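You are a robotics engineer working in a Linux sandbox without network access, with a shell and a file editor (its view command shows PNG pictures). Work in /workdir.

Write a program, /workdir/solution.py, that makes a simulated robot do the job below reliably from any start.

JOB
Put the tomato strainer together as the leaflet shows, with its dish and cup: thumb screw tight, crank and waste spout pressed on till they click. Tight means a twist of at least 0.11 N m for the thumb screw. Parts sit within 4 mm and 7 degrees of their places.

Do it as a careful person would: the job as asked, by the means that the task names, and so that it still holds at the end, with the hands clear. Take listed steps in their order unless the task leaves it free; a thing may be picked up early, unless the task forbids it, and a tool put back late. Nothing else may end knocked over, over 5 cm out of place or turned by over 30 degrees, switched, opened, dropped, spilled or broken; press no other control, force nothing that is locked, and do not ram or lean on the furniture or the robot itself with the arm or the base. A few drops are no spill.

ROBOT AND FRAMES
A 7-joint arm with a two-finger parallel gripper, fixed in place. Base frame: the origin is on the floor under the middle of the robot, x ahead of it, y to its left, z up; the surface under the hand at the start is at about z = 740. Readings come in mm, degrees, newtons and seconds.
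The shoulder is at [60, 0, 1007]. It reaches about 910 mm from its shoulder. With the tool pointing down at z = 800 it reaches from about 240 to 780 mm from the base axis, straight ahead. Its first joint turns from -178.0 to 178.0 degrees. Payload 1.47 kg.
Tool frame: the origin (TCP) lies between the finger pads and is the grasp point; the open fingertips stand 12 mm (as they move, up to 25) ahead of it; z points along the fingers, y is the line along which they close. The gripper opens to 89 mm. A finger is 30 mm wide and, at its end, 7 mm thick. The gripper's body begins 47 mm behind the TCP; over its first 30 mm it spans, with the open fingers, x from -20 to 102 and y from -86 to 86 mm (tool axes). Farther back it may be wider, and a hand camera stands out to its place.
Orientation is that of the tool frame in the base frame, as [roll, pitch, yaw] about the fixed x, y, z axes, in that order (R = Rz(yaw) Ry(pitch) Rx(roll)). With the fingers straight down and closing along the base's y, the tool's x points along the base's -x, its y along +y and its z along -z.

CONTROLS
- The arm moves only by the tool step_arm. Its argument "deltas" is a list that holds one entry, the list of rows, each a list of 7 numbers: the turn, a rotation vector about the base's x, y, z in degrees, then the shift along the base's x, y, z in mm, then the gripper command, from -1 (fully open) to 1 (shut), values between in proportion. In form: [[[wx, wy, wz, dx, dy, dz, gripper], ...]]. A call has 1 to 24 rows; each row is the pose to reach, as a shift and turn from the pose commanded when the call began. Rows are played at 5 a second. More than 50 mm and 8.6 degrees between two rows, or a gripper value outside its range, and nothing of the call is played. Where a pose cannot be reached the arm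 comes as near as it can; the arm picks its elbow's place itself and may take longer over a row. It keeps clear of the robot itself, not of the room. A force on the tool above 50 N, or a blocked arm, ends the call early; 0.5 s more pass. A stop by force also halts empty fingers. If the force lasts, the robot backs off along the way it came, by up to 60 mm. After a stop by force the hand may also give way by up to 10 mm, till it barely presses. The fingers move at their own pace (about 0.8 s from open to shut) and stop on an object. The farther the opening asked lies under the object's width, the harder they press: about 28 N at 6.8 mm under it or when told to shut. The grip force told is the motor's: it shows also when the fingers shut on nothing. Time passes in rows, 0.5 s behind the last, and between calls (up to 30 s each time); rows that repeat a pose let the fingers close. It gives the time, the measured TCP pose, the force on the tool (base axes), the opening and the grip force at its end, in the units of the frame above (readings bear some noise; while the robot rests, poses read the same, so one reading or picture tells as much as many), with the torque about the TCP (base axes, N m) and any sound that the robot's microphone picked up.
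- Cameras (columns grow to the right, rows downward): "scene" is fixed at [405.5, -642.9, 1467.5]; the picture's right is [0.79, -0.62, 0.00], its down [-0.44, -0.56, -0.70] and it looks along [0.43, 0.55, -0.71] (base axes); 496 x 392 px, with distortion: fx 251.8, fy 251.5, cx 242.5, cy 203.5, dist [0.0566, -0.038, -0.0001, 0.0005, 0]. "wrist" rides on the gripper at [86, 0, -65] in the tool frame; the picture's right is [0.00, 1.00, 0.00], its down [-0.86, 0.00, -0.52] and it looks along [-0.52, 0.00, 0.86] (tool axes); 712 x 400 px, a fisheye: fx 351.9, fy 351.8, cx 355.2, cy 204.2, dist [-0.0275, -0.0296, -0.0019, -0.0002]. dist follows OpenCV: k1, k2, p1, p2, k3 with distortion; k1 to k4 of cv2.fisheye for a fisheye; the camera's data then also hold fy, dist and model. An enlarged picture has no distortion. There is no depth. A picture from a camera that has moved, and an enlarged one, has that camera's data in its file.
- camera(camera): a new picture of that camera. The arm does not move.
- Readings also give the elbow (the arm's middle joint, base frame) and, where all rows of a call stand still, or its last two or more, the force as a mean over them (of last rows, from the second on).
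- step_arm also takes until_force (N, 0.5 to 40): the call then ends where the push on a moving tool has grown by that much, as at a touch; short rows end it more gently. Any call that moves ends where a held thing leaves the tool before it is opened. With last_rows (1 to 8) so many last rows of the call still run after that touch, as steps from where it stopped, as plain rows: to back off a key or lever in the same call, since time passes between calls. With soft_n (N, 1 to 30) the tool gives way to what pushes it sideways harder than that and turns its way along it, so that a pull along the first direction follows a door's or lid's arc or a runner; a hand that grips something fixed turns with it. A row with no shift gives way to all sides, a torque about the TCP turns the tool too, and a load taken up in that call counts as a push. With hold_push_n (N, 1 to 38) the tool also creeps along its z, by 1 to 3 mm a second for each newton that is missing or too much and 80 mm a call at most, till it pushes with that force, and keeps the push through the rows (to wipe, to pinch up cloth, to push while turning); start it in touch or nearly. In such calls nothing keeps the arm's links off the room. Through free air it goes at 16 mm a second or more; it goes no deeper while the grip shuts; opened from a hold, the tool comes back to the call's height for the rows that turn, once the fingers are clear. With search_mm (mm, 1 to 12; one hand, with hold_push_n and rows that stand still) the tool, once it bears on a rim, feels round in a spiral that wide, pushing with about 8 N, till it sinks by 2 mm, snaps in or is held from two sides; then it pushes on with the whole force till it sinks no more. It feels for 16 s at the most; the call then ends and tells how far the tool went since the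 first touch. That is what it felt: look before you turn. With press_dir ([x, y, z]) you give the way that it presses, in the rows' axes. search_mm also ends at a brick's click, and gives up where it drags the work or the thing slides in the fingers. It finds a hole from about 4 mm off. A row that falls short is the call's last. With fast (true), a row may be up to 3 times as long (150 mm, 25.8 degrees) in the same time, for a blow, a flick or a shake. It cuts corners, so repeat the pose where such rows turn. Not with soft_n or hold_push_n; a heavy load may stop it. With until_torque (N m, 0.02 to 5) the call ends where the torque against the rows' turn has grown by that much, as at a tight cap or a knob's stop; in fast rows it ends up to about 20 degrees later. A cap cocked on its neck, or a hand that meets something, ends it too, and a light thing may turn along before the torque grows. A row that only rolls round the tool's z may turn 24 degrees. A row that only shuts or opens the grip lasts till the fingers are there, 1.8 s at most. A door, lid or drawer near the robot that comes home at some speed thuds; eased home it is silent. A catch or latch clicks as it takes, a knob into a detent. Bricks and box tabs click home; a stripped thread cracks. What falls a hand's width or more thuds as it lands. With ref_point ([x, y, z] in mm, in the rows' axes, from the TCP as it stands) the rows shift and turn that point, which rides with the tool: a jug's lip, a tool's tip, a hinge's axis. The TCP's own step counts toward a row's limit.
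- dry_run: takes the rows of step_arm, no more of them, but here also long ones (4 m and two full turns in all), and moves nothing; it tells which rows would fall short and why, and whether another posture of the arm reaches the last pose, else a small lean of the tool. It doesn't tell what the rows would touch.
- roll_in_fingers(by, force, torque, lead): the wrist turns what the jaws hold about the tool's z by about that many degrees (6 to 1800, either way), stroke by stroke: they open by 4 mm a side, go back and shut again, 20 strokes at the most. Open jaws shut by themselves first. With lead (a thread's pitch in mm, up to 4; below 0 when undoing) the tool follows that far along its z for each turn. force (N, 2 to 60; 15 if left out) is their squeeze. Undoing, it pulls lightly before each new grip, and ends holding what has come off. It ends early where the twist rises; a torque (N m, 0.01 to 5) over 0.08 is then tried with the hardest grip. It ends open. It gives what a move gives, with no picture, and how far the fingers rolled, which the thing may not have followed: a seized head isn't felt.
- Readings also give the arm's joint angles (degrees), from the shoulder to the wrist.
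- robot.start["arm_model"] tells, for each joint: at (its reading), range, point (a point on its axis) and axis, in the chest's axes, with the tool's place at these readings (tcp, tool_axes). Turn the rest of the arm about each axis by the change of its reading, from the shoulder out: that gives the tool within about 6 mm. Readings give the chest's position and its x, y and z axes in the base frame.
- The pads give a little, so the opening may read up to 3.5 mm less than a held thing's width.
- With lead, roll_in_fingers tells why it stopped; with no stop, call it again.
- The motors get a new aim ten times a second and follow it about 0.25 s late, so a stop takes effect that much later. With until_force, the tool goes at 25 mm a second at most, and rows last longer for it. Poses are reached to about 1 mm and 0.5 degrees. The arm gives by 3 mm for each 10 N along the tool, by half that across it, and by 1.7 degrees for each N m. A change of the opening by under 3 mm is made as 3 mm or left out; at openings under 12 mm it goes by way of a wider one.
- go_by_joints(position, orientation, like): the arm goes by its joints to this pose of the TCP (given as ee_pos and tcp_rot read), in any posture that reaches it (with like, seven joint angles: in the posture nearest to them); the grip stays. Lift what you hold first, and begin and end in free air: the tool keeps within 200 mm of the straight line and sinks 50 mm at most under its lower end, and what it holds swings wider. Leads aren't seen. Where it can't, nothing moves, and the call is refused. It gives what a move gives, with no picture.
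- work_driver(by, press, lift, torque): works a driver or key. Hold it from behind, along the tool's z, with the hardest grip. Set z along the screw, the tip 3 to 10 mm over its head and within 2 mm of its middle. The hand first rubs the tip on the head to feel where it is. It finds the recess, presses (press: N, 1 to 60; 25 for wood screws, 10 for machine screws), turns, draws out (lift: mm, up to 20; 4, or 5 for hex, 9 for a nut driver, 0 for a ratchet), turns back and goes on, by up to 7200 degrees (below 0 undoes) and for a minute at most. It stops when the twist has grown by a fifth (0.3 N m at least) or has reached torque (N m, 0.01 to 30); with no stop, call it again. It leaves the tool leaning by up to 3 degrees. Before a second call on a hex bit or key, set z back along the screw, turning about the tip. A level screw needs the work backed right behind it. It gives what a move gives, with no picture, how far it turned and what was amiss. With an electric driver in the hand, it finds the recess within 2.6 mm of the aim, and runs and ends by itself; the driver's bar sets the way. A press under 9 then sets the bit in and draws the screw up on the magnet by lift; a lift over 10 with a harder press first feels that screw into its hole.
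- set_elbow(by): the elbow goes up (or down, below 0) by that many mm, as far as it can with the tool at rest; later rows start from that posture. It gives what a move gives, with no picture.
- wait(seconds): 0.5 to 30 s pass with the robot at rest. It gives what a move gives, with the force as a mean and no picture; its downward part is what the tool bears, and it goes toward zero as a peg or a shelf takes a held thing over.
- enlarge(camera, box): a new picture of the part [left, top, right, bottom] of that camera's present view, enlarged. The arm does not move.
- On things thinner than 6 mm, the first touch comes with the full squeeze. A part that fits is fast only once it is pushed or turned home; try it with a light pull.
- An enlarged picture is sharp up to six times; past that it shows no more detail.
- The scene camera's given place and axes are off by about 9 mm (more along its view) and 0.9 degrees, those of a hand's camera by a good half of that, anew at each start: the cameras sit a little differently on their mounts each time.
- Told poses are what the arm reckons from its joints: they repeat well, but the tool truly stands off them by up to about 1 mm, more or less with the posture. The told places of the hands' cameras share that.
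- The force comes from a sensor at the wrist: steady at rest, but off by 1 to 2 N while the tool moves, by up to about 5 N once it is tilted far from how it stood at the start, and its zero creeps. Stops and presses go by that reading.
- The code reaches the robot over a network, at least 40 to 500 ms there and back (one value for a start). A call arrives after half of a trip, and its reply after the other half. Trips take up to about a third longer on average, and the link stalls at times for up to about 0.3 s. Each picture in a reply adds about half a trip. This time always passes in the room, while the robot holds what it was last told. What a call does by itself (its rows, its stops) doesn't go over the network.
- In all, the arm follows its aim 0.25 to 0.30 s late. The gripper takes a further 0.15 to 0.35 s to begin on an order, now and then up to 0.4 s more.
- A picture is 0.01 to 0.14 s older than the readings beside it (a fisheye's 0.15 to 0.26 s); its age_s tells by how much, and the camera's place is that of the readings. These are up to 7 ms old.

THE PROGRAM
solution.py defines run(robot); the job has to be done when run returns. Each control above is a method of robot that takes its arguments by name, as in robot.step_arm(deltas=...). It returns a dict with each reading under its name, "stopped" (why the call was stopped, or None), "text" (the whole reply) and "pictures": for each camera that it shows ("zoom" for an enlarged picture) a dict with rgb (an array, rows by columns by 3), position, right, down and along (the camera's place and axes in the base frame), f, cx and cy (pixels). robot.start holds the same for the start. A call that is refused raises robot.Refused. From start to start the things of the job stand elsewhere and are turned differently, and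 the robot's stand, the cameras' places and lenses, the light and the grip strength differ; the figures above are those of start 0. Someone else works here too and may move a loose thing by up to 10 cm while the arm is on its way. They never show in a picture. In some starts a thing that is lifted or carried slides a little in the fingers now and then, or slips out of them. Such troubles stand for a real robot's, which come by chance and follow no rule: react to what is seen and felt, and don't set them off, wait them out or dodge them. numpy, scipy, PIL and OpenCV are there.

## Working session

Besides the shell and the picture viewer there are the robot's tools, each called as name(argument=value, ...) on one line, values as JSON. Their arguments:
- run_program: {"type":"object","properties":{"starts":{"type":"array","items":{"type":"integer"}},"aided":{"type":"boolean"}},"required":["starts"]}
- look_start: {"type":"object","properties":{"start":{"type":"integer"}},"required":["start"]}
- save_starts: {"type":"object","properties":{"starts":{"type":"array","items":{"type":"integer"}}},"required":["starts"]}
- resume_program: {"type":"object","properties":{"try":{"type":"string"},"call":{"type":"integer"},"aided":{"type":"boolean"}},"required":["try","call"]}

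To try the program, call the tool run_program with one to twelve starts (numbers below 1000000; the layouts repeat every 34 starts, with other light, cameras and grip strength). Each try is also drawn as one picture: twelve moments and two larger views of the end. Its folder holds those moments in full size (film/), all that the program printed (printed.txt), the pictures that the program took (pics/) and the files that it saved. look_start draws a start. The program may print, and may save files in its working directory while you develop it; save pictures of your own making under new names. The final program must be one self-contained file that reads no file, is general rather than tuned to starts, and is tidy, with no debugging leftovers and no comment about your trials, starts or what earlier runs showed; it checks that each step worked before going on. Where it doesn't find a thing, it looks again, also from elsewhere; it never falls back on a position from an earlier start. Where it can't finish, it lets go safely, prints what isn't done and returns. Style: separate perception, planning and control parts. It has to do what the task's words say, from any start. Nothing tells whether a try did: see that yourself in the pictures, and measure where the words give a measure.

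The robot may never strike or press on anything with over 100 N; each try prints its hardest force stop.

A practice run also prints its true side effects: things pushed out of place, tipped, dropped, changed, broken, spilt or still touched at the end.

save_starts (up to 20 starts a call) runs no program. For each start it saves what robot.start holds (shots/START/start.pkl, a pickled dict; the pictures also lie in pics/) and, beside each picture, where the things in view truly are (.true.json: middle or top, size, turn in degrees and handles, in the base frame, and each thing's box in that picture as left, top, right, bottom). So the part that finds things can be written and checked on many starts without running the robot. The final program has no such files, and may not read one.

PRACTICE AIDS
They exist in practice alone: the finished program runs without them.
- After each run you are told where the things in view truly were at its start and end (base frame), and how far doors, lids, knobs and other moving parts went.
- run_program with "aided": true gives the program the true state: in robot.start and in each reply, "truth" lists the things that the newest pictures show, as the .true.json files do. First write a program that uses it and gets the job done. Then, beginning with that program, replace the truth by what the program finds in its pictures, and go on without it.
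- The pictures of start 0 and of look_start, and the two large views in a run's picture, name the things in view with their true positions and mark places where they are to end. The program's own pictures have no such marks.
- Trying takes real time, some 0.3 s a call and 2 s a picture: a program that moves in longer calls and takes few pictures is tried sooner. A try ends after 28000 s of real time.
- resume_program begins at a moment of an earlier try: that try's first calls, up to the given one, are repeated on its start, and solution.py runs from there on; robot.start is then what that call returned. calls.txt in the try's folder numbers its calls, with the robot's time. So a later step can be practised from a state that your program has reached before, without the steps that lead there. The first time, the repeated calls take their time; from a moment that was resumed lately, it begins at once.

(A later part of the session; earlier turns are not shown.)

```bash
cd /workdir; cat src/15_parts.py src/30_paths.py src/32_room.py src/35_plan.py
```

```text
def rod(colour, *outline, **more):
    """Solid lathe from its outer (r, z) points, by rising z."""
    return Lathe(colour, [*outline, (0, outline[-1][1]), (0, outline[0][1])], **more)


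# The stand's frame lies on the table under the throat; its x points to the spout.
AXIS_HEIGHT = 104.8
BARREL = pose((0, 0, AXIS_HEIGHT), axes_from(X, -Z))
BOARD_TOP, THROAT_TOP, BOSS_TOP = 12.0, 154.8, 144.8
REAR_X, BOSS_X, MOUTH_X = -40.0, 63.0, 75.0

STAND = Shape(
    Block('wood', (-59.8, -69.9, 0), (257.8, 69.9, BOARD_TOP), corner=2),
    Lathe('pale', [(26.9, -37.5), (26.9, 46), (31.4, 50), (31.4, MOUTH_X), (27.1, MOUTH_X), (25.4, 72.5), (25.4, 50),
                   (21.9, 50), (19.9, 47.6), (19.9, -30), (10.3, -30), (10.3, -38), (11.8, REAR_X), (22.8, REAR_X)], BARREL),
    Lathe('pale', [(24, 114), (24, THROAT_TOP), (20.4, THROAT_TOP), (18.4, 152.5), (18.4, 114)], smooth=(0, 4)),
    Lathe('pale', [(8, 132), (8, BOSS_TOP), (4.6, BOSS_TOP), (3.1, 143.1), (3.1, 132)], pose((BOSS_X, 0, 0)), smooth=(0, 4)),
    rod('pale', (40, BOARD_TOP), (40, 18.8)),
    Block('pale', (-18, -13, 15), (18, 13, 82), corner=3),
    *(rod('pale', (4.4, BOARD_TOP), (4.4, 13.5), place=pose((x, y, 0)), smooth=(0,))
      for x in (-48, 246) for y in (-58, 58)))

SHAPES = {
    'stand': STAND,
    'leaflet': Shape(*(Block('pale', (x, -1, 0), (x + 105, 1, 282), pose((0, 96.5 * side, 0), rot(X * 20 * side)))
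                       for x in (-210, -105, 0, 105) for side in (-1, 1))),
    'rest': Shape(*(Block('wood', (x, -32, 0), (x + 111, 32, 10)) for x in np.arange(5) * 111 - 277.5)),
    'dish': Shape(Block('pale', (-44.9, -53.9, 0), (44.9, 53.9, 42), corner=10.5, wall=3.8)),
    'cup': Shape(Lathe('yellow', [(25, 0), (28, 52), (24.9, 52), (22, 3), (0, 3), (0, 0)], smooth=(3,))),
    'auger': Shape(rod('pale', (3, 0), (4.9, 2), (4.9, 42)),
                   rod('pale', (19, 42), (19, 45.6), (11, 45.6), (11, 147), (4.1, 226.8), smooth=(2, 3)),
                   Coil('pale', [(50.9, 19), (62.8, 19), (74.7, 19), (86.6, 19), (98.5, 19), (110.5, 19),
                                  (121.9, 18.1), (130, 16.4), (138, 16.4), (146, 16.4), (154.1, 15.5),
                                  (162.1, 14.6), (170.2, 13.6), (178.2, 12.7), (186.3, 11.7), (194.3, 10.8),
                                  (202.3, 9.8), (210.3, 8.9), (218.4, 8)], 2.95)),
    'screen': Shape(Lathe('pale', [(22.9, 0), (24.9, 2), (24.9, 9), (22.8, 9), (22.8, 17), (24.9, 17), (24.9, 29),
                                   (21.6, 29), (13, 96), (13, 108), (11.4, 110), (9, 110), (17.6, 0)])),
    'screw': Shape(rod('pale', (2, 0), (2.8, 1), (2.8, 19.7), smooth=(1,)),
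                   rod('black', (4.9, 19.7), (4.9, 24), (12.2, 24), (12.2, 36.5), (10.7, 38))),
    'bushing': Shape(Lathe('blue', [(8.3, 0), (9.8, 1.8), (9.8, 9), (16, 9), (16, 21), (5.4, 21), (5.4, 2), (7, 0)])),
    'crank': Shape(Lathe('pale', [(11, 0), (11, 25), (0, 25), (0, 18), (5.4, 18), (5.4, 1.8), (7.3, 0)], smooth=(3, 4)),
                   Block('pale', (9, -6.2, 18.5), (73.5, 6.2, 24.5)),
                   rod('orange', (7.8, 25), (11, 32), (11, 66), (6.9, 72), place=pose((68, 0, 0)), smooth=(1, 2))),
    'spout': Shape(Lathe('orange', [(18, 0), (18, 50), (14.3, 50), (9, 12), (13.4, 12), (13.4, 2.2), (15.1, 0)])),
    'hopper': Shape(Lathe('pale', [(18, 0), (18, 15), (24, 15), (24, 26.6), (58.4, 68.7), (58.4, 88), (53.7, 88),
                                    (53.7, 69), (20.3, 29), (14.6, 26), (14.6, 0)], smooth=(7, 8, 9))),
    'plunger': Shape(rod('orange', (13.5, 0), (13.5, 29), (19.5, 29), (19.5, 34.2), (11, 40.2), (11, 111.5),
                         (15.9, 119), (15.9, 123.5), (10.8, 128.5), smooth=(1, 4, 5))),
    'block': Shape(Block('wood', (-56, -30, 0), (56, 30, 24)),
                   Lathe('wood', [(3.6, 23), (3.6, 24), (3.5, 24), (3.5, 23)], pose((-37, 0, 0)), smooth=(0, 1, 3)),
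                   Lathe('wood', [(14.4, 23), (14.4, 24), (14.3, 24), (14.3, 23)], pose((31, 0, 0)), smooth=(0, 1, 3))),
}


# The colour by which each thing is first picked out, and the middle of that patch.
MARKS = {'stand': ('wood', (115, 0, 12)), 'leaflet': ('pale', (0, 0, 90)), 'rest': ('wood', (0, 0, 10)),
         'block': ('wood', (0, 0, 15)), 'dish': ('pale', (0, 0, 21)), 'cup': ('yellow', (0, 0, 26)),
         'auger': ('pale', (0, 0, 115)), 'screen': ('pale', (0, 0, 45)), 'screw': ('black', (0, 0, 30)),
         'bushing': ('blue', (0, 0, 12)), 'crank': ('orange', (68, 0, 48)), 'spout': ('orange', (0, 0, 25)),
         'hopper': ('pale', (0, 0, 65)), 'plunger': ('orange', (0, 0, 62))}

TABLE, CRADLE = 740.0, 786.0


def resting(name, tilt, level=TABLE):
    """A thing on a level surface, its z tilted from upright about its x."""
    R = rot(X * tilt)
    return pose(Z * (level - (SHAPES[name].points @ R[2]).min()), R)


# How things may lie on a level surface (tilts from upright); the first way is the handiest.
TILTS = {'dish': (0, 180), 'cup': (0, 86.7, 180), 'auger': (90, 95.8), 'screen': (98.6, 90, 0),
         'screw': (90, 180, 67.4), 'bushing': (90, 180, 0), 'crank': (-90, 90), 'spout': (90, 0, 180),
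         'hopper': (0, 59.5, 180), 'plunger': (0, 92.3, 180)}
CRADLED = ('auger', 'screen', 'bushing', 'spout')


def attitudes(name):
    """All ways that a thing may lie, the one in which it is laid out first."""
    cradled = [pose(Z * CRADLE, rot(X * 90))] if name in CRADLED else []
    return cradled + [resting(name, tilt) for tilt in TILTS.get(name, (0,))]


# =============================================================================
# Planning: paths
# =============================================================================

def lean_and_facing(T):
    """A tool pose's swing away from straight down, and its facing, counted so that the last joint can follow."""
    lean = shortest_turn(-Z, T[:3, 2])
    outward = heading(T[:3, 3] - WRIST_TO_TCP[2] * T[:3, 2] - SHOULDER)
    return lean, outward + wrapped(heading(rot(-lean) @ T[:3, 0]) - outward)


def path_through(poses, stride, turn=7.5):
    """Poses along straight lines through the given ones, at most a stride and a turn apart."""
    path = []
    for a, b in zip(poses, poses[1:]):
        (lean_a, facing_a), (lean_b, facing_b) = lean_and_facing(a), lean_and_facing(b)
        if abs(wrapped(facing_b - facing_a)) < 20:
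            facing_b = facing_a + wrapped(facing_b - facing_a)
        sweep = np.hypot(norm(lean_b - lean_a), facing_b - facing_a) * 1.1
        count = int(max(norm(b[:3, 3] - a[:3, 3]) / stride, sweep / turn)) + 1
        for t in np.arange(1, count + 1) / count:
            path.append(pose(a[:3, 3] + t * (b[:3, 3] - a[:3, 3]),
                             rot(lean_a + t * (lean_b - lean_a)) @ tool_axes(facing_a + t * (facing_b - facing_a))))
    return path


def swing_between(start, end):
    """Joint angles along the way that the arm takes when it goes by its joints."""
    return np.linspace(start, end, int(np.abs((end - start) * (3, 3, 2, 2, 1, 1, 0.7)).max() / 7) + 3)


# =============================================================================
# Planning: keeping clear of things
# =============================================================================

OBSTACLES = {**SHAPES,
             'rest': Shape(Block('wood', (-277.5, -32, 0), (277.5, 32, 10)),
                           Block('wood', (-277.5, -26, 0), (277.5, 26, 45))),
             'block': Shape(SHAPES['block'].solids[0]),
             'leaflet': Shape(*(Block('pale', (-210, -30 * (side < 0), 0), (210, 30 * (side > 0), 282),
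                                      pose((0, -96.5 * side, 0), rot(X * -20 * side))) for side in (-1, 1)))}

# What has to be free about the stand: where the crank swings, and where auger and screen come in.
WORK_SPACE = Shape(rod('pale', (88, -158), (88, -65), place=BARREL), rod('pale', (45, MOUTH_X), (45, 400), place=BARREL))


@lru_cache(None)
def part_skin(name):
    return SHAPES[name].skin(9)


class Room:
    """Where things are, and what the hand holds: (name, pose in the tool frame) or None."""
    FAR, MARGIN, FOREARM_RADIUS = 40.0, 25.0, 65.0
    # Ways over things: how far up, and how far in towards the robot.
    DETOURS = ((0, 0), (35, 0), (35, 50), (70, 0), (70, 70), (120, 0), (120, 80), (180, 50), (180, 140), (260, 140))

    def __init__(self):
        self.places = {}
        self.load = None
        self.table = None

    @contextmanager
    def supposing(self, name, place):
        """The room as it would be with a thing at that place."""
        places, self.places = self.places, {**self.places, name: place}
        try:
            yield
        finally:
            self.places = places

    def centre(self, name):
        return apply(self.places[name], SHAPES[name].centre)

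    def is_over(self, name, point, margin=0.0):
        """Whether the point lies over a thing's outline."""
        if name not in self.places:
            return False
        local, points = apply(inverse(self.places[name]), point)[:2], SHAPES[name].points[:, :2]
        return bool(np.all((local > points.min(0) - margin) & (local < points.max(0) + margin)))

    def from_table_edge(self, point):
        return cv2.pointPolygonTest(self.table, (float(point[0]), float(point[1])), True)

    def from_work_space(self, points):
        return WORK_SPACE.distance(self.places['stand'], points).min()

    def is_in_the_way(self, name):
        return name in self.places and self.from_work_space(apply(self.places[name], part_skin(name))) < 0

    def gap(self, points, ignore=(), nearest=FAR):
        """How near the points come to the table or a thing."""
        if 'table' not in ignore:
            nearest = min(nearest, points[:, 2].min() - TABLE)
        for name, T in self.places.items():
            shape = OBSTACLES[name]
            if name in ignore:
                continue
            local = apply(inverse(T), points)
            near = np.all((local > shape.points.min(0) - nearest) & (local < shape.points.max(0) + nearest), axis=1)
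            if near.any():
                nearest = min(nearest, shape.distance(T, points[near]).min())
        return nearest

    def clearance(self, tool, opening, joints=None, ignore=(), loaded=True):
        """How near the arm, the hand and its load come to anything; minus infinity out of reach."""
        joints = best_posture(tool) if joints is None else joints
        if joints is None:
            return -np.inf
        points = hand_skin(round(opening))
        if self.load and loaded:
            points = np.vstack([points, apply(self.load[1], part_skin(self.load[0]))])
        elbow, wrist = elbow_and_wrist(joints)
        forearm = self.gap(np.linspace(elbow[0], wrist[0], 8), ignore, self.FAR + self.FOREARM_RADIUS)
        return min(self.gap(apply(tool, points), ignore), forearm - self.FOREARM_RADIUS)

    def line_is_clear(self, start, end, opening, least):
        return all(self.clearance(T, opening) >= least for T in path_through([start, end], 20, 10))

    def swing_is_clear(self, start, end, opening):
        """Whether the way by the joints is clear, and as direct as the robot wants it."""
        swing = swing_between(start, end)
        tools = [tool_pose(joints) for joints in swing]
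        points = np.array([T[:3, 3] for T in tools])
        aside = np.linalg.norm(points[:, None] - np.linspace(points[0], points[-1], 20), axis=2).min(1).max()
        return (aside < 180 and points[:, 2].min() > min(points[[0, -1], 2]) - 40
                and all(self.clearance(T, opening, joints) >= self.MARGIN for T, joints in zip(tools, swing)))

    def route(self, start, joints, goal, opening, by_joints=True):
        """A clear way as a list of legs (pose, joint angles or None for a straight line), or None."""
        if best_posture(goal) is None:
            return None
        leaving = min(self.clearance(start, opening, joints) - 1, self.MARGIN)
        arriving = min(self.clearance(goal, opening) - 1, self.MARGIN)
        if is_near(start, goal, 130, 30) and self.line_is_clear(start, goal, opening, max(min(leaving, arriving), 4)):
            return [(goal, None)]
        for swinging in (True, False) if by_joints else (False,):
            for lift, pull in self.DETOURS:
                level = max(start[2, 3], goal[2, 3]) + lift if lift else -np.inf
                rise, over = (shifted(T, Z * max(level - T[2, 3], 0) - pull * unit(T[:3, 3] * (1, 1, 0)))
                              for T in (start, goal))
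                first, last = nearest_posture(rise, joints) if lift else joints, best_posture(over)
                if first is None or last is None:
                    continue
                if not (self.swing_is_clear(first, last, opening) if swinging
                        else self.line_is_clear(rise, over, opening, self.MARGIN - 5)):
                    continue
                middle = (over, last if swinging else None)
                if not lift:
                    return [middle]
                if self.line_is_clear(start, rise, opening, leaving) and self.line_is_clear(over, goal, opening, arriving):
                    return [(rise, None), middle, (goal, None)]
        return None


# =============================================================================
# Planning: where to look from, how to take a part and how to put it down
# =============================================================================

HOVER = 60.0


def cheapest(candidates, surcharge, least=0.0):
    """The best (cost, item) among (cost, item) pairs, given a surcharge that is slow to reckon and seldom under least."""
    best = np.inf, None
    for cost, item in sorted(candidates, key=itemgetter(0)):
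        if cost + least >= best[0]:
            break
        best = min(best, (cost + surcharge(item), item), key=itemgetter(0))
    return best


def spun(T, direction, count):
    """T turned about its own z in equal steps, from where that direction of it points most nearly down."""
    down = -T[2, :3]
    first = heading(down) - heading(direction) if count > 2 and min(norm(down[:2]), norm(direction[:2])) > 0.2 else 0
    return [T @ pose(axes=rot(Z * (first + step * 360 / count))) for step in range(count)]


def bother(tool, near=None):
    """A first guess at how unhandy a tool pose is; with near, also how far it is from that pose."""
    lean, facing = lean_and_facing(tool)
    cost = 0.15 * norm(lean) + 0.06 * abs(wrapped(facing - heading(tool[:3, 3]))) + (np.inf if norm(lean) > 95 else 0)
    if near is not None:
        cost += 0.6 * turn_between(tool, near) + 0.2 * norm((tool - near)[:2, 3])
    return cost


def comes_from_above(tool):
    return tool[2, 2] < -0.3 and abs(tool[2, 1]) < 0.6


def clears_table(tool, opening):
    return apply(tool, hand_skin(round(opening)))[:, 2].min() > TABLE + 0.8


def ways_to_lay(name, grip, opening):
    """Costs and poses in which the hand, at that pose in a part's frame, can leave the part on the table."""
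    ways = []
    for rank, tilt in enumerate(TILTS[name]):
        T = spun(resting(name, tilt), grip[:3, 2], 4 if SHAPES[name].round and tilt % 180 else 1)[0]
        if comes_from_above(T @ grip) and clears_table(T @ grip, opening):
            ways.append((50 * rank + 0.3 * angle_between((T @ grip)[:3, 2], -Z), T))
    return ways


def above(out):
    """From where a part is lined up with its seat to where it arrives: a level way in is begun from above."""
    return Z * 45 * (1 - abs(out[2]))


class Planner:
    """Chooses tool poses that the arm reaches at ease and that keep the hand clear."""
    REGRIP = 150.0

    def __init__(self, room):
        self.room = room
        self.seat_costs = {}

    def trouble(self, tools, opening, ignore=(), least=1.0):
        """What it costs to be at all these tool poses; infinite if one is out of reach or not clear."""
        strain, gap = 0.0, np.inf
        for tool in tools:
            joints = best_posture(tool) if clears_table(tool, opening) else None
            if joints is None or joints[3] < 38:
                return np.inf
            strain = max(strain, awkwardness(joints)[0])
            gap = min(gap, self.room.clearance(tool, opening, joints, ('table', *ignore), loaded=False))
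            if gap < least:
                return np.inf
        return 0.6 * strain + 2 * max(7 - gap, 0)

    def vantage(self, mount, target, distance, facing=None, lean=31.0):
        """A tool pose whose camera looks at the target from about that far, facing and lean; or None."""
        facing = heading(target) if facing is None else facing
        wanted = tool_axes(facing, lean)
        others = [tool_axes(facing + turn, tip, towards)
                  for turn in (0, 25, -25, 50, -50, 90, -90, 135, -135)
                  for tip in (0, 15, 30, 45, 60, 75) for towards in (None, heading(target))]
        candidates = []
        for R, more in product([wanted] + others, (0, 50, 110)):
            ray = R @ mount[:3, :3] @ rot(X * 8)[:, 2]
            tool = pose(target - (distance + more) * ray - R @ mount[:3, 3], R)
            candidates.append((0.5 * turn_between(R, wanted) + 0.25 * more, tool))
        return cheapest(candidates, lambda tool: 0.3 * self.trouble([tool], FULL_OPENING, least=Room.MARGIN + 5))[1]

    def seating(self, name, held, home, opening, near=None):
        """The cost and the tool pose that put a part, held so, at its home."""
        seat, grip = SEATS[name], inverse(held)
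        out = self.room.places['stand'][:3, :3] @ seat.out
        tools = [T @ grip for T in spun(home, grip[:3, 2], 2 if name == 'dish' else 24)
                 if name != 'crank' or T[2, 0] < 0.3]  # a crank that points up would stay up
        shifts = (0 * Z, Z * HOVER, out * seat.lead / 2, out * seat.lead + above(out))
        return cheapest([(bother(tool, near), tool) for tool in tools],
                        lambda tool: self.trouble([shifted(tool, shift) for shift in shifts], opening, (name,)))

    def onward(self, name, grip, home):
        """What it costs to seat a part with this grip."""
        if grip not in self.seat_costs:
            self.seat_costs[grip] = self.seating(name, inverse(grip.tool), home, grip.opening - 6)[0]
        return self.seat_costs[grip]

    def grasp(self, name, place, home, near=None, regrip=True):
        """The cost and the (grip, tool pose) to take a part for its home, or else to lay it out anew."""
        ignore = ('rest',) if self.room.is_over('rest', apply(place, SHAPES[name].centre), 5) else ()

        def surcharge(item):
            grip, tool = item
            if self.seat_costs.get(grip) == np.inf and not regrip:
                return np.inf
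            cost = self.trouble([shifted(tool, Z * lift) for lift in (0, HOVER, 15, 35)], grip.opening, ignore)
            if cost == np.inf or self.onward(name, grip, home) < np.inf:
                return cost + self.seat_costs.get(grip, 0)
            ways = ways_to_lay(name, grip.tool, grip.opening) if regrip else []
            return cost + self.REGRIP + min((way[0] for way in ways), default=np.inf)

        candidates = [(grip, T @ grip.tool) for grip in GRIPS[name]
                      for T in spun(place, grip.approach, {'dish': 2, 'crank': 1}.get(name, 24))]
        with self.room.supposing(name, place):
            return cheapest([(grip.cost + bother(tool, near) + 90 * abs(tool[2, 1]), (grip, tool))
                             for grip, tool in candidates if comes_from_above(tool)], surcharge)

    def free_spots(self, name, radius, near):
        """Costs and points of the table with room for a part's radius and for the hand; a few, well apart."""
        room, spots, picked = self.room, [], []
        for x, y in product(range(0, 900, 25), range(-800, 900, 25)):
            spot, wanted = np.array([x, y, TABLE + 8]), radius + 60
            if 380 < norm(spot[:2]) < 830 and room.from_table_edge(spot) > radius + 70:
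                free = min(room.gap(spot[None], ('table', name), wanted),
                           room.from_work_space([spot + Z * AXIS_HEIGHT]) + 10)
                if free > radius + 18:
                    far = norm(spot[:2])
                    spots.append((0.04 * abs(far - 560) + 0.15 * max(far - 720, 0) + 0.05 * norm(spot - near)
                                  + 0.7 * (wanted - free), spot))
        for cost, spot in sorted(spots, key=itemgetter(0)):
            if len(picked) < 5 and all(norm(spot - other) > 90 for _, other in picked):
                picked.append((cost, spot))
        return picked

    def laying(self, name, held, near, home, opening):
        """The tool pose that lays a part, held so, on the table where it is handy; or None."""
        grip, shape, candidates = inverse(held), SHAPES[name], []
        for unhandy, way in ways_to_lay(name, grip, opening):
            centre = apply(way, shape.centre)
            radius = np.linalg.norm((apply(way, shape.points) - centre)[:, :2], axis=1).max()
            for (cost, spot), yaw in product(self.free_spots(name, radius, near), range(0, 360, 30)):
                T = shifted(turned(way, Z * yaw, centre), (spot - centre) * (1, 1, 0))
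                candidates.append((cost + unhandy + 3 * bother(T @ grip), T))

        def surcharge(T):
            cost = self.trouble([shifted(T @ grip, Z * lift) for lift in (0, HOVER)], opening, (name,))
            return cost if cost == np.inf else cost + min(self.grasp(name, T, home, regrip=False)[0], self.REGRIP)

        T = cheapest(candidates, surcharge, least=25)[1]
        return None if T is None else T @ grip
```

```bash
cd /workdir; cat src/40_arm.py src/45_eyes.py src/50_hand.py
```

```text
# =============================================================================
# Control: the arm
# =============================================================================

class Arm:
    """Moves the tool, and keeps the newest readings and what has been heard."""
    ROWS = 24

    def __init__(self, robot):
        self.robot, self.reading = robot, robot.start
        self.opening = FULL_OPENING
        self.heard = ''

    def note(self, reply):
        self.reading = reply
        self.heard += ' '.join(line for line in reply['text'].splitlines() if 'heard' in line)
        return reply['stopped']

    @property
    def tool(self):
        axes = Rotation.from_euler('xyz', self.reading['tcp_rot'], degrees=True).as_matrix()
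        return pose(self.reading['ee_pos'], axes)

    @property
    def joints(self):
        return np.array(self.reading['joint angles'], float)

    @property
    def gap(self):
        return float(self.reading['finger_gap'])

    @property
    def force(self):
        return np.array(self.reading['ft_force'], float)

    @property
    def is_holding(self):
        return self.gap > 1.2 and self.reading['finger_force'] > 1.2

    def rest(self, seconds=0.5):
        self.note(self.robot.wait(seconds=seconds))

    def follow(self, poses, **options):
        """Goes through the poses, five a second.  Returns why it stopped early, or None."""
        command = float(np.clip(1 - 2 * self.opening / FULL_OPENING, -1, 1))
        before = self.force
        for first in range(0, len(poses), self.ROWS):
            if norm(self.force - before) > options.get('until_force', np.inf):
                return 'the push has grown'
            start = self.tool
            rows = [[*rotvec(T[:3, :3] @ start[:3, :3].T), *(T[:3, 3] - start[:3, 3]), command]
                    for T in poses[first:first + self.ROWS]]
            stopped = self.note(self.robot.step_arm(deltas=[np.round(rows, 4).tolist()], **options))
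            if stopped:
                return stopped
        return None

    def move(self, *targets, stride=30.0, **options):
        return self.follow(path_through([self.tool, *targets], stride), **options)

    def shift(self, shift, stride=20.0, **options):
        return self.move(shifted(self.tool, shift), stride=stride, **options)

    def settle(self, *targets):
        """Goes to a near pose as exactly as the arm can, and comes to rest."""
        return self.follow(path_through([self.tool, *targets], 15) + [targets[-1]] * 2)

    def swing(self, target, joints):
        angles = Rotation.from_matrix(target[:3, :3]).as_euler('xyz', degrees=True)
        return self.note(self.robot.go_by_joints(position=target[:3, 3].tolist(), orientation=angles.tolist(),
                                                 like=joints.tolist()))

    def grip(self, opening):
        self.opening = opening
        self.follow([self.tool] * 3)

    def roll(self, degrees, torque, pitch):
        """Screws in what lies between the fingers.  Returns why it stopped, or None; it ends open."""
        stopped = self.note(self.robot.roll_in_fingers(by=degrees, force=15, torque=torque, lead=pitch))
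        self.opening = max(self.gap, 36)
        return stopped


# =============================================================================
# Control: the hand's camera
# =============================================================================

class Eyes:
    """Takes pictures with the hand's camera."""
    SIZE = np.array([712, 400])

    def __init__(self, arm, room):
        self.arm, self.room = arm, room
        self.lens = arm.robot.start['pictures']['wrist']
        told = pose(self.lens['position'], axes_from(self.lens['along'], self.lens['right']))
        self.told_mount = self.mount = inverse(arm.tool) @ told
        self.tone = None

    def lens_here(self):
        return View(self.lens, self.arm.tool, self.mount)

    def view(self, picture):
        axes = axes_from(picture['along'], picture['right']) @ self.told_mount[:3, :3].T
        tool = pose(self.arm.tool[:3, 3], axes)
        return View(picture, tool, self.mount, [(hand_shape(self.arm.gap), tool)])

    def tell_colours(self, views):
        if self.tone is None:
            self.tone = table_tone(views)
        for view in views:
            view.colours = colour_map(view, self.tone, view.covers[0][0])
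        return views

    def wide(self):
        self.arm.rest()
        return self.view(self.arm.robot.camera(camera='wrist')['pictures']['wrist'])

    def close(self, name, points, margin=14.0):
        """An enlarged picture of some points of a thing, with a margin (mm) round them."""
        self.arm.rest()
        lens = self.lens_here()
        pixels = np.clip(lens.project(points), 0, self.SIZE)
        side = np.ptp(pixels, axis=0).max() + 2 * margin * lens.scale_at(points.mean(0))
        half = np.clip(side, 120, self.SIZE[1]) / 2
        middle = np.clip((pixels.min(0) + pixels.max(0)) / 2, half, self.SIZE - half)
        box = [int(round(v)) for v in (*(middle - half), *(middle + half))]
        view = self.view(self.arm.robot.enlarge(camera='wrist', box=box)['pictures']['zoom'])
        things = {other: T for other, T in self.room.places.items() if other in SEATS or other == 'stand'}
        if self.room.load:
            things[self.room.load[0]] = view.tool @ self.room.load[1]
        sample = points[::len(points) // 150 + 1]
        view.covers += [(SHAPES[other], T) for other, T in things.items()
                        if other != name and SHAPES[other].hides(T, sample, view.eye).any()]
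        return view


# =============================================================================
# Control: getting about, and finding things
# =============================================================================

class Mishap(Exception):
    """Something went wrong that another try may put right."""


class Missing(Mishap):
    """A part isn't where it was thought to be; near is where to look first."""

    def __init__(self, what, near):
        super().__init__(what)
        self.near = near


class Scout:
    """Takes the hand about the table, and keeps the room's places true."""
    SURVEY = ((600, -280), (550, -30), (640, 200), (560, 460))
    FARTHER = ((430, 130), (760, 330), (480, 620), (430, -330), (740, -60), (720, 560), (640, -470))
    FIXTURES = ('stand', 'leaflet', 'rest', 'block')
    BY_SIZE = ('hopper', 'dish', 'cup', 'auger', 'screen', 'plunger', 'spout', 'crank', 'bushing', 'screw')
    AGREED = 0.47

    def __init__(self, arm, room):
        self.arm, self.room = arm, room
        self.eyes, self.planner = Eyes(arm, room), Planner(room)

    def check_load(self):
        if self.room.load and not self.arm.is_holding:
            name, held = self.room.load
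            self.room.load = None
            raise Missing(f'the {name} slipped out of the fingers', apply(self.arm.tool @ held, SHAPES[name].centre))

    def go(self, goal):
        """Goes to a tool pose by a clear way."""
        arm = self.arm
        if goal is None:
            raise Mishap('no pose of the hand is in reach and clear')
        if not self.room.load and abs(arm.gap - arm.opening) > 4:
            arm.grip(arm.opening)
        for by_joints in (True, False, True):
            legs = self.room.route(arm.tool, arm.joints, goal, arm.gap, by_joints)
            try:
                for target, joints in legs or ():
                    stopped = arm.move(target) if joints is None else arm.swing(target, joints)
                    self.check_load()
                    if stopped:
                        raise Mishap(f'the arm was stopped on its way: {stopped}')
                    if not is_near(arm.tool, target, 6, 4):
                        break
            except arm.robot.Refused:
                continue
            if is_near(arm.tool, goal, 6, 4):
                return
        raise Mishap('the arm finds no way')

    def face(self, target, distance, facing=None, lean=31.0):
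        self.go(self.planner.vantage(self.eyes.mount, target, distance, facing, lean))

    def overlook(self, spot, distance=460):
        self.face(np.array([*spot[:2], TABLE]), distance, facing=heading(spot) / 3)
        return self.eyes.wide()

    def survey(self):
        """Finds the stand, the parts and the things that are in the way."""
        places = self.room.places
        views = []
        for count, spot in enumerate(self.SURVEY + self.FARTHER, 1):
            views.append(self.overlook(spot))
            if count >= len(self.SURVEY):
                self.spot_all(('stand',), self.eyes.tell_colours(views))
            if 'stand' in places:
                break
        else:
            raise Mishap('the strainer\'s stand is not to be seen')
        self.spot_all(self.FIXTURES[1:] + ('hopper', 'dish', 'cup', 'plunger'), views)
        self.calibrate()
        for view in views:
            view.camera = view.tool @ self.eyes.mount
        self.room.table = table_outline(views)
        self.spot_all(self.FIXTURES[1:] + self.BY_SIZE, views)

    def spot_all(self, names, views):
        """Notes the rough places of things that lie as they were laid out."""
        for name in names:
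            found = Search(name, views, self.room.places).candidates(
                attitudes(name)[:1], lambda point: name not in CRADLED or self.room.is_over('rest', point, 10))
            if found and found[0][0] > 0.1:
                self.room.places[name] = found[0][1]
                if name in CRADLED:
                    self.lay_along_rest(name)

    def lay_along_rest(self, name):
        """A cradled part lies along the drying rest, the way round that it goes in."""
        places = self.room.places
        along = places['rest'][:3, 0]
        along = along * np.sign(along @ (places['stand'] @ SEATS[name].home)[:3, 2])
        places[name] = turned(places[name], Z * (heading(along) - heading(places[name][:3, 2])), self.room.centre(name))

    def calibrate(self):
        """Measures the stand's place, and the camera's seat on the hand, from several sides."""
        stand, views, seen = self.room.places['stand'], [], []
        ahead = heading(stand[:3, 1])
        for target, distance, facing, lean in (((-10, 0, 110), 260, 90, 10), ((20, 0, 120), 230, 0, 0),
                                               ((90, 0, 30), 400, 0, 31), ((30, 0, 120), 260, 0, 55),
                                               ((50, 0, 110), 250, -90, 0)):
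            self.face(apply(stand, target), distance, ahead + facing, lean)
            points = STAND.points if distance > 300 else STAND.points[STAND.points[:, 0] < 100]
            view = self.eyes.close('stand', apply(stand, points))
            rough = Search('stand', self.eyes.tell_colours([view]), {}).climb(stand)[1]
            seen.append(fit_pose(STAND, rough, [view], (6, 6, 6, 1, 1, 2), reaches=(6, 4, 2, 1)))
            views.append(view)
        self.room.places['stand'], self.eyes.mount = fit_stand_and_mount(seen, self.eyes.mount, views)

    def stand_from_here(self, near):
        """The stand's pose as this posture of the arm has it, seen round a point."""
        stand = self.room.places['stand']
        points = apply(stand, part_skin('stand'))
        distances = np.linalg.norm(points - near, axis=1)
        view = self.eyes.close('stand', points[distances < distances.min() + 70])
        T = fit_pose(STAND, stand, [view], (0.8, 0.8, 0.8, 0.03, 0.03, 0.05), pose(near), reaches=(2, 1, 0.6))
        return T if agreement(STAND, T, [view]) > 0.55 else stand

    def sees(self, name):
        """Whether the whole of a thing lies within the picture from here."""
        lens = self.eyes.lens_here()
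        return lens.holds(lens.project(apply(self.room.places[name], SHAPES[name].points)), 5).mean() > 0.8

    def picture_of(self, name, place=None):
        place = self.room.places[name] if place is None else place
        return self.eyes.close(name, apply(place, SHAPES[name].points))

    def inspect(self, name):
        """Measures the place of a loose part that is in view."""
        view = self.picture_of(name)
        quality, T = sight_lying(name, self.room.places[name], [view])
        if quality < self.AGREED + 0.15:
            rough = Search(name, self.eyes.tell_colours([view]), self.room.places).climb(self.room.places[name])[1]
            quality, T = best_first([(quality, T), sight_lying(name, rough, [view])])[0]
        if quality < self.AGREED:
            raise Missing(f'the {name} is not where it was', self.room.centre(name))
        self.room.places[name] = T

    def inspect_load(self, enough=0.8):
        """Measures how the part sits in the fingers.  Returns how well the picture agrees, or 0 if it doesn't."""
        name, held = self.room.load
        view = self.picture_of(name, self.arm.tool @ held)
        self.check_load()
        quality, held = sight_held(name, held, view, self.arm.gap, enough)
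        if quality < self.AGREED:
            return 0.0
        self.room.load = name, held
        return quality

    def search(self, name, near):
        """Looks for a lost part, first near a point and then all over the table."""
        room = self.room
        self.arm.opening = FULL_OPENING
        self.arm.rest(1.5)
        for spot in [near] + sorted(self.SURVEY + self.FARTHER, key=lambda spot: norm(near[:2] - spot)):
            try:
                search = Search(name, self.eyes.tell_colours([self.overlook(spot, 400)]), room.places)
                tried = []
                for score, T in search.candidates(attitudes(name), lambda point: room.from_table_edge(point) > -30):
                    centre = apply(T, SHAPES[name].centre)
                    if score > 0.15 and len(tried) < 2 and all(norm(centre - other) > 50 for other in tried):
                        tried.append(centre)
                        if self.confirm(name, T):
                            return
            except Mishap as mishap:
                print(f'Looking for the {name}: {mishap}.')
        raise Mishap(f'the {name} is not to be seen')

    def confirm(self, name, rough):
        """Looks at a likely place from three sides, and notes the part's pose if it is there."""
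        shape, views = SHAPES[name], []
        centre = apply(rough, shape.centre)
        with self.room.supposing(name, rough):
            for side in (-90, 0, 90):
                self.face(centre, 150 + 1.3 * shape.radius, heading(centre) + side, 0)
                views.append(self.eyes.close(name, apply(rough, shape.points), margin=30))
        search = Search(name, self.eyes.tell_colours(views), self.room.places)
        quality, T = sight_anyhow(name, search.guesses_round(rough, attitudes(name)), views)
        if quality > self.AGREED + 0.1:
            self.room.places[name] = T
        return name in self.room.places
```

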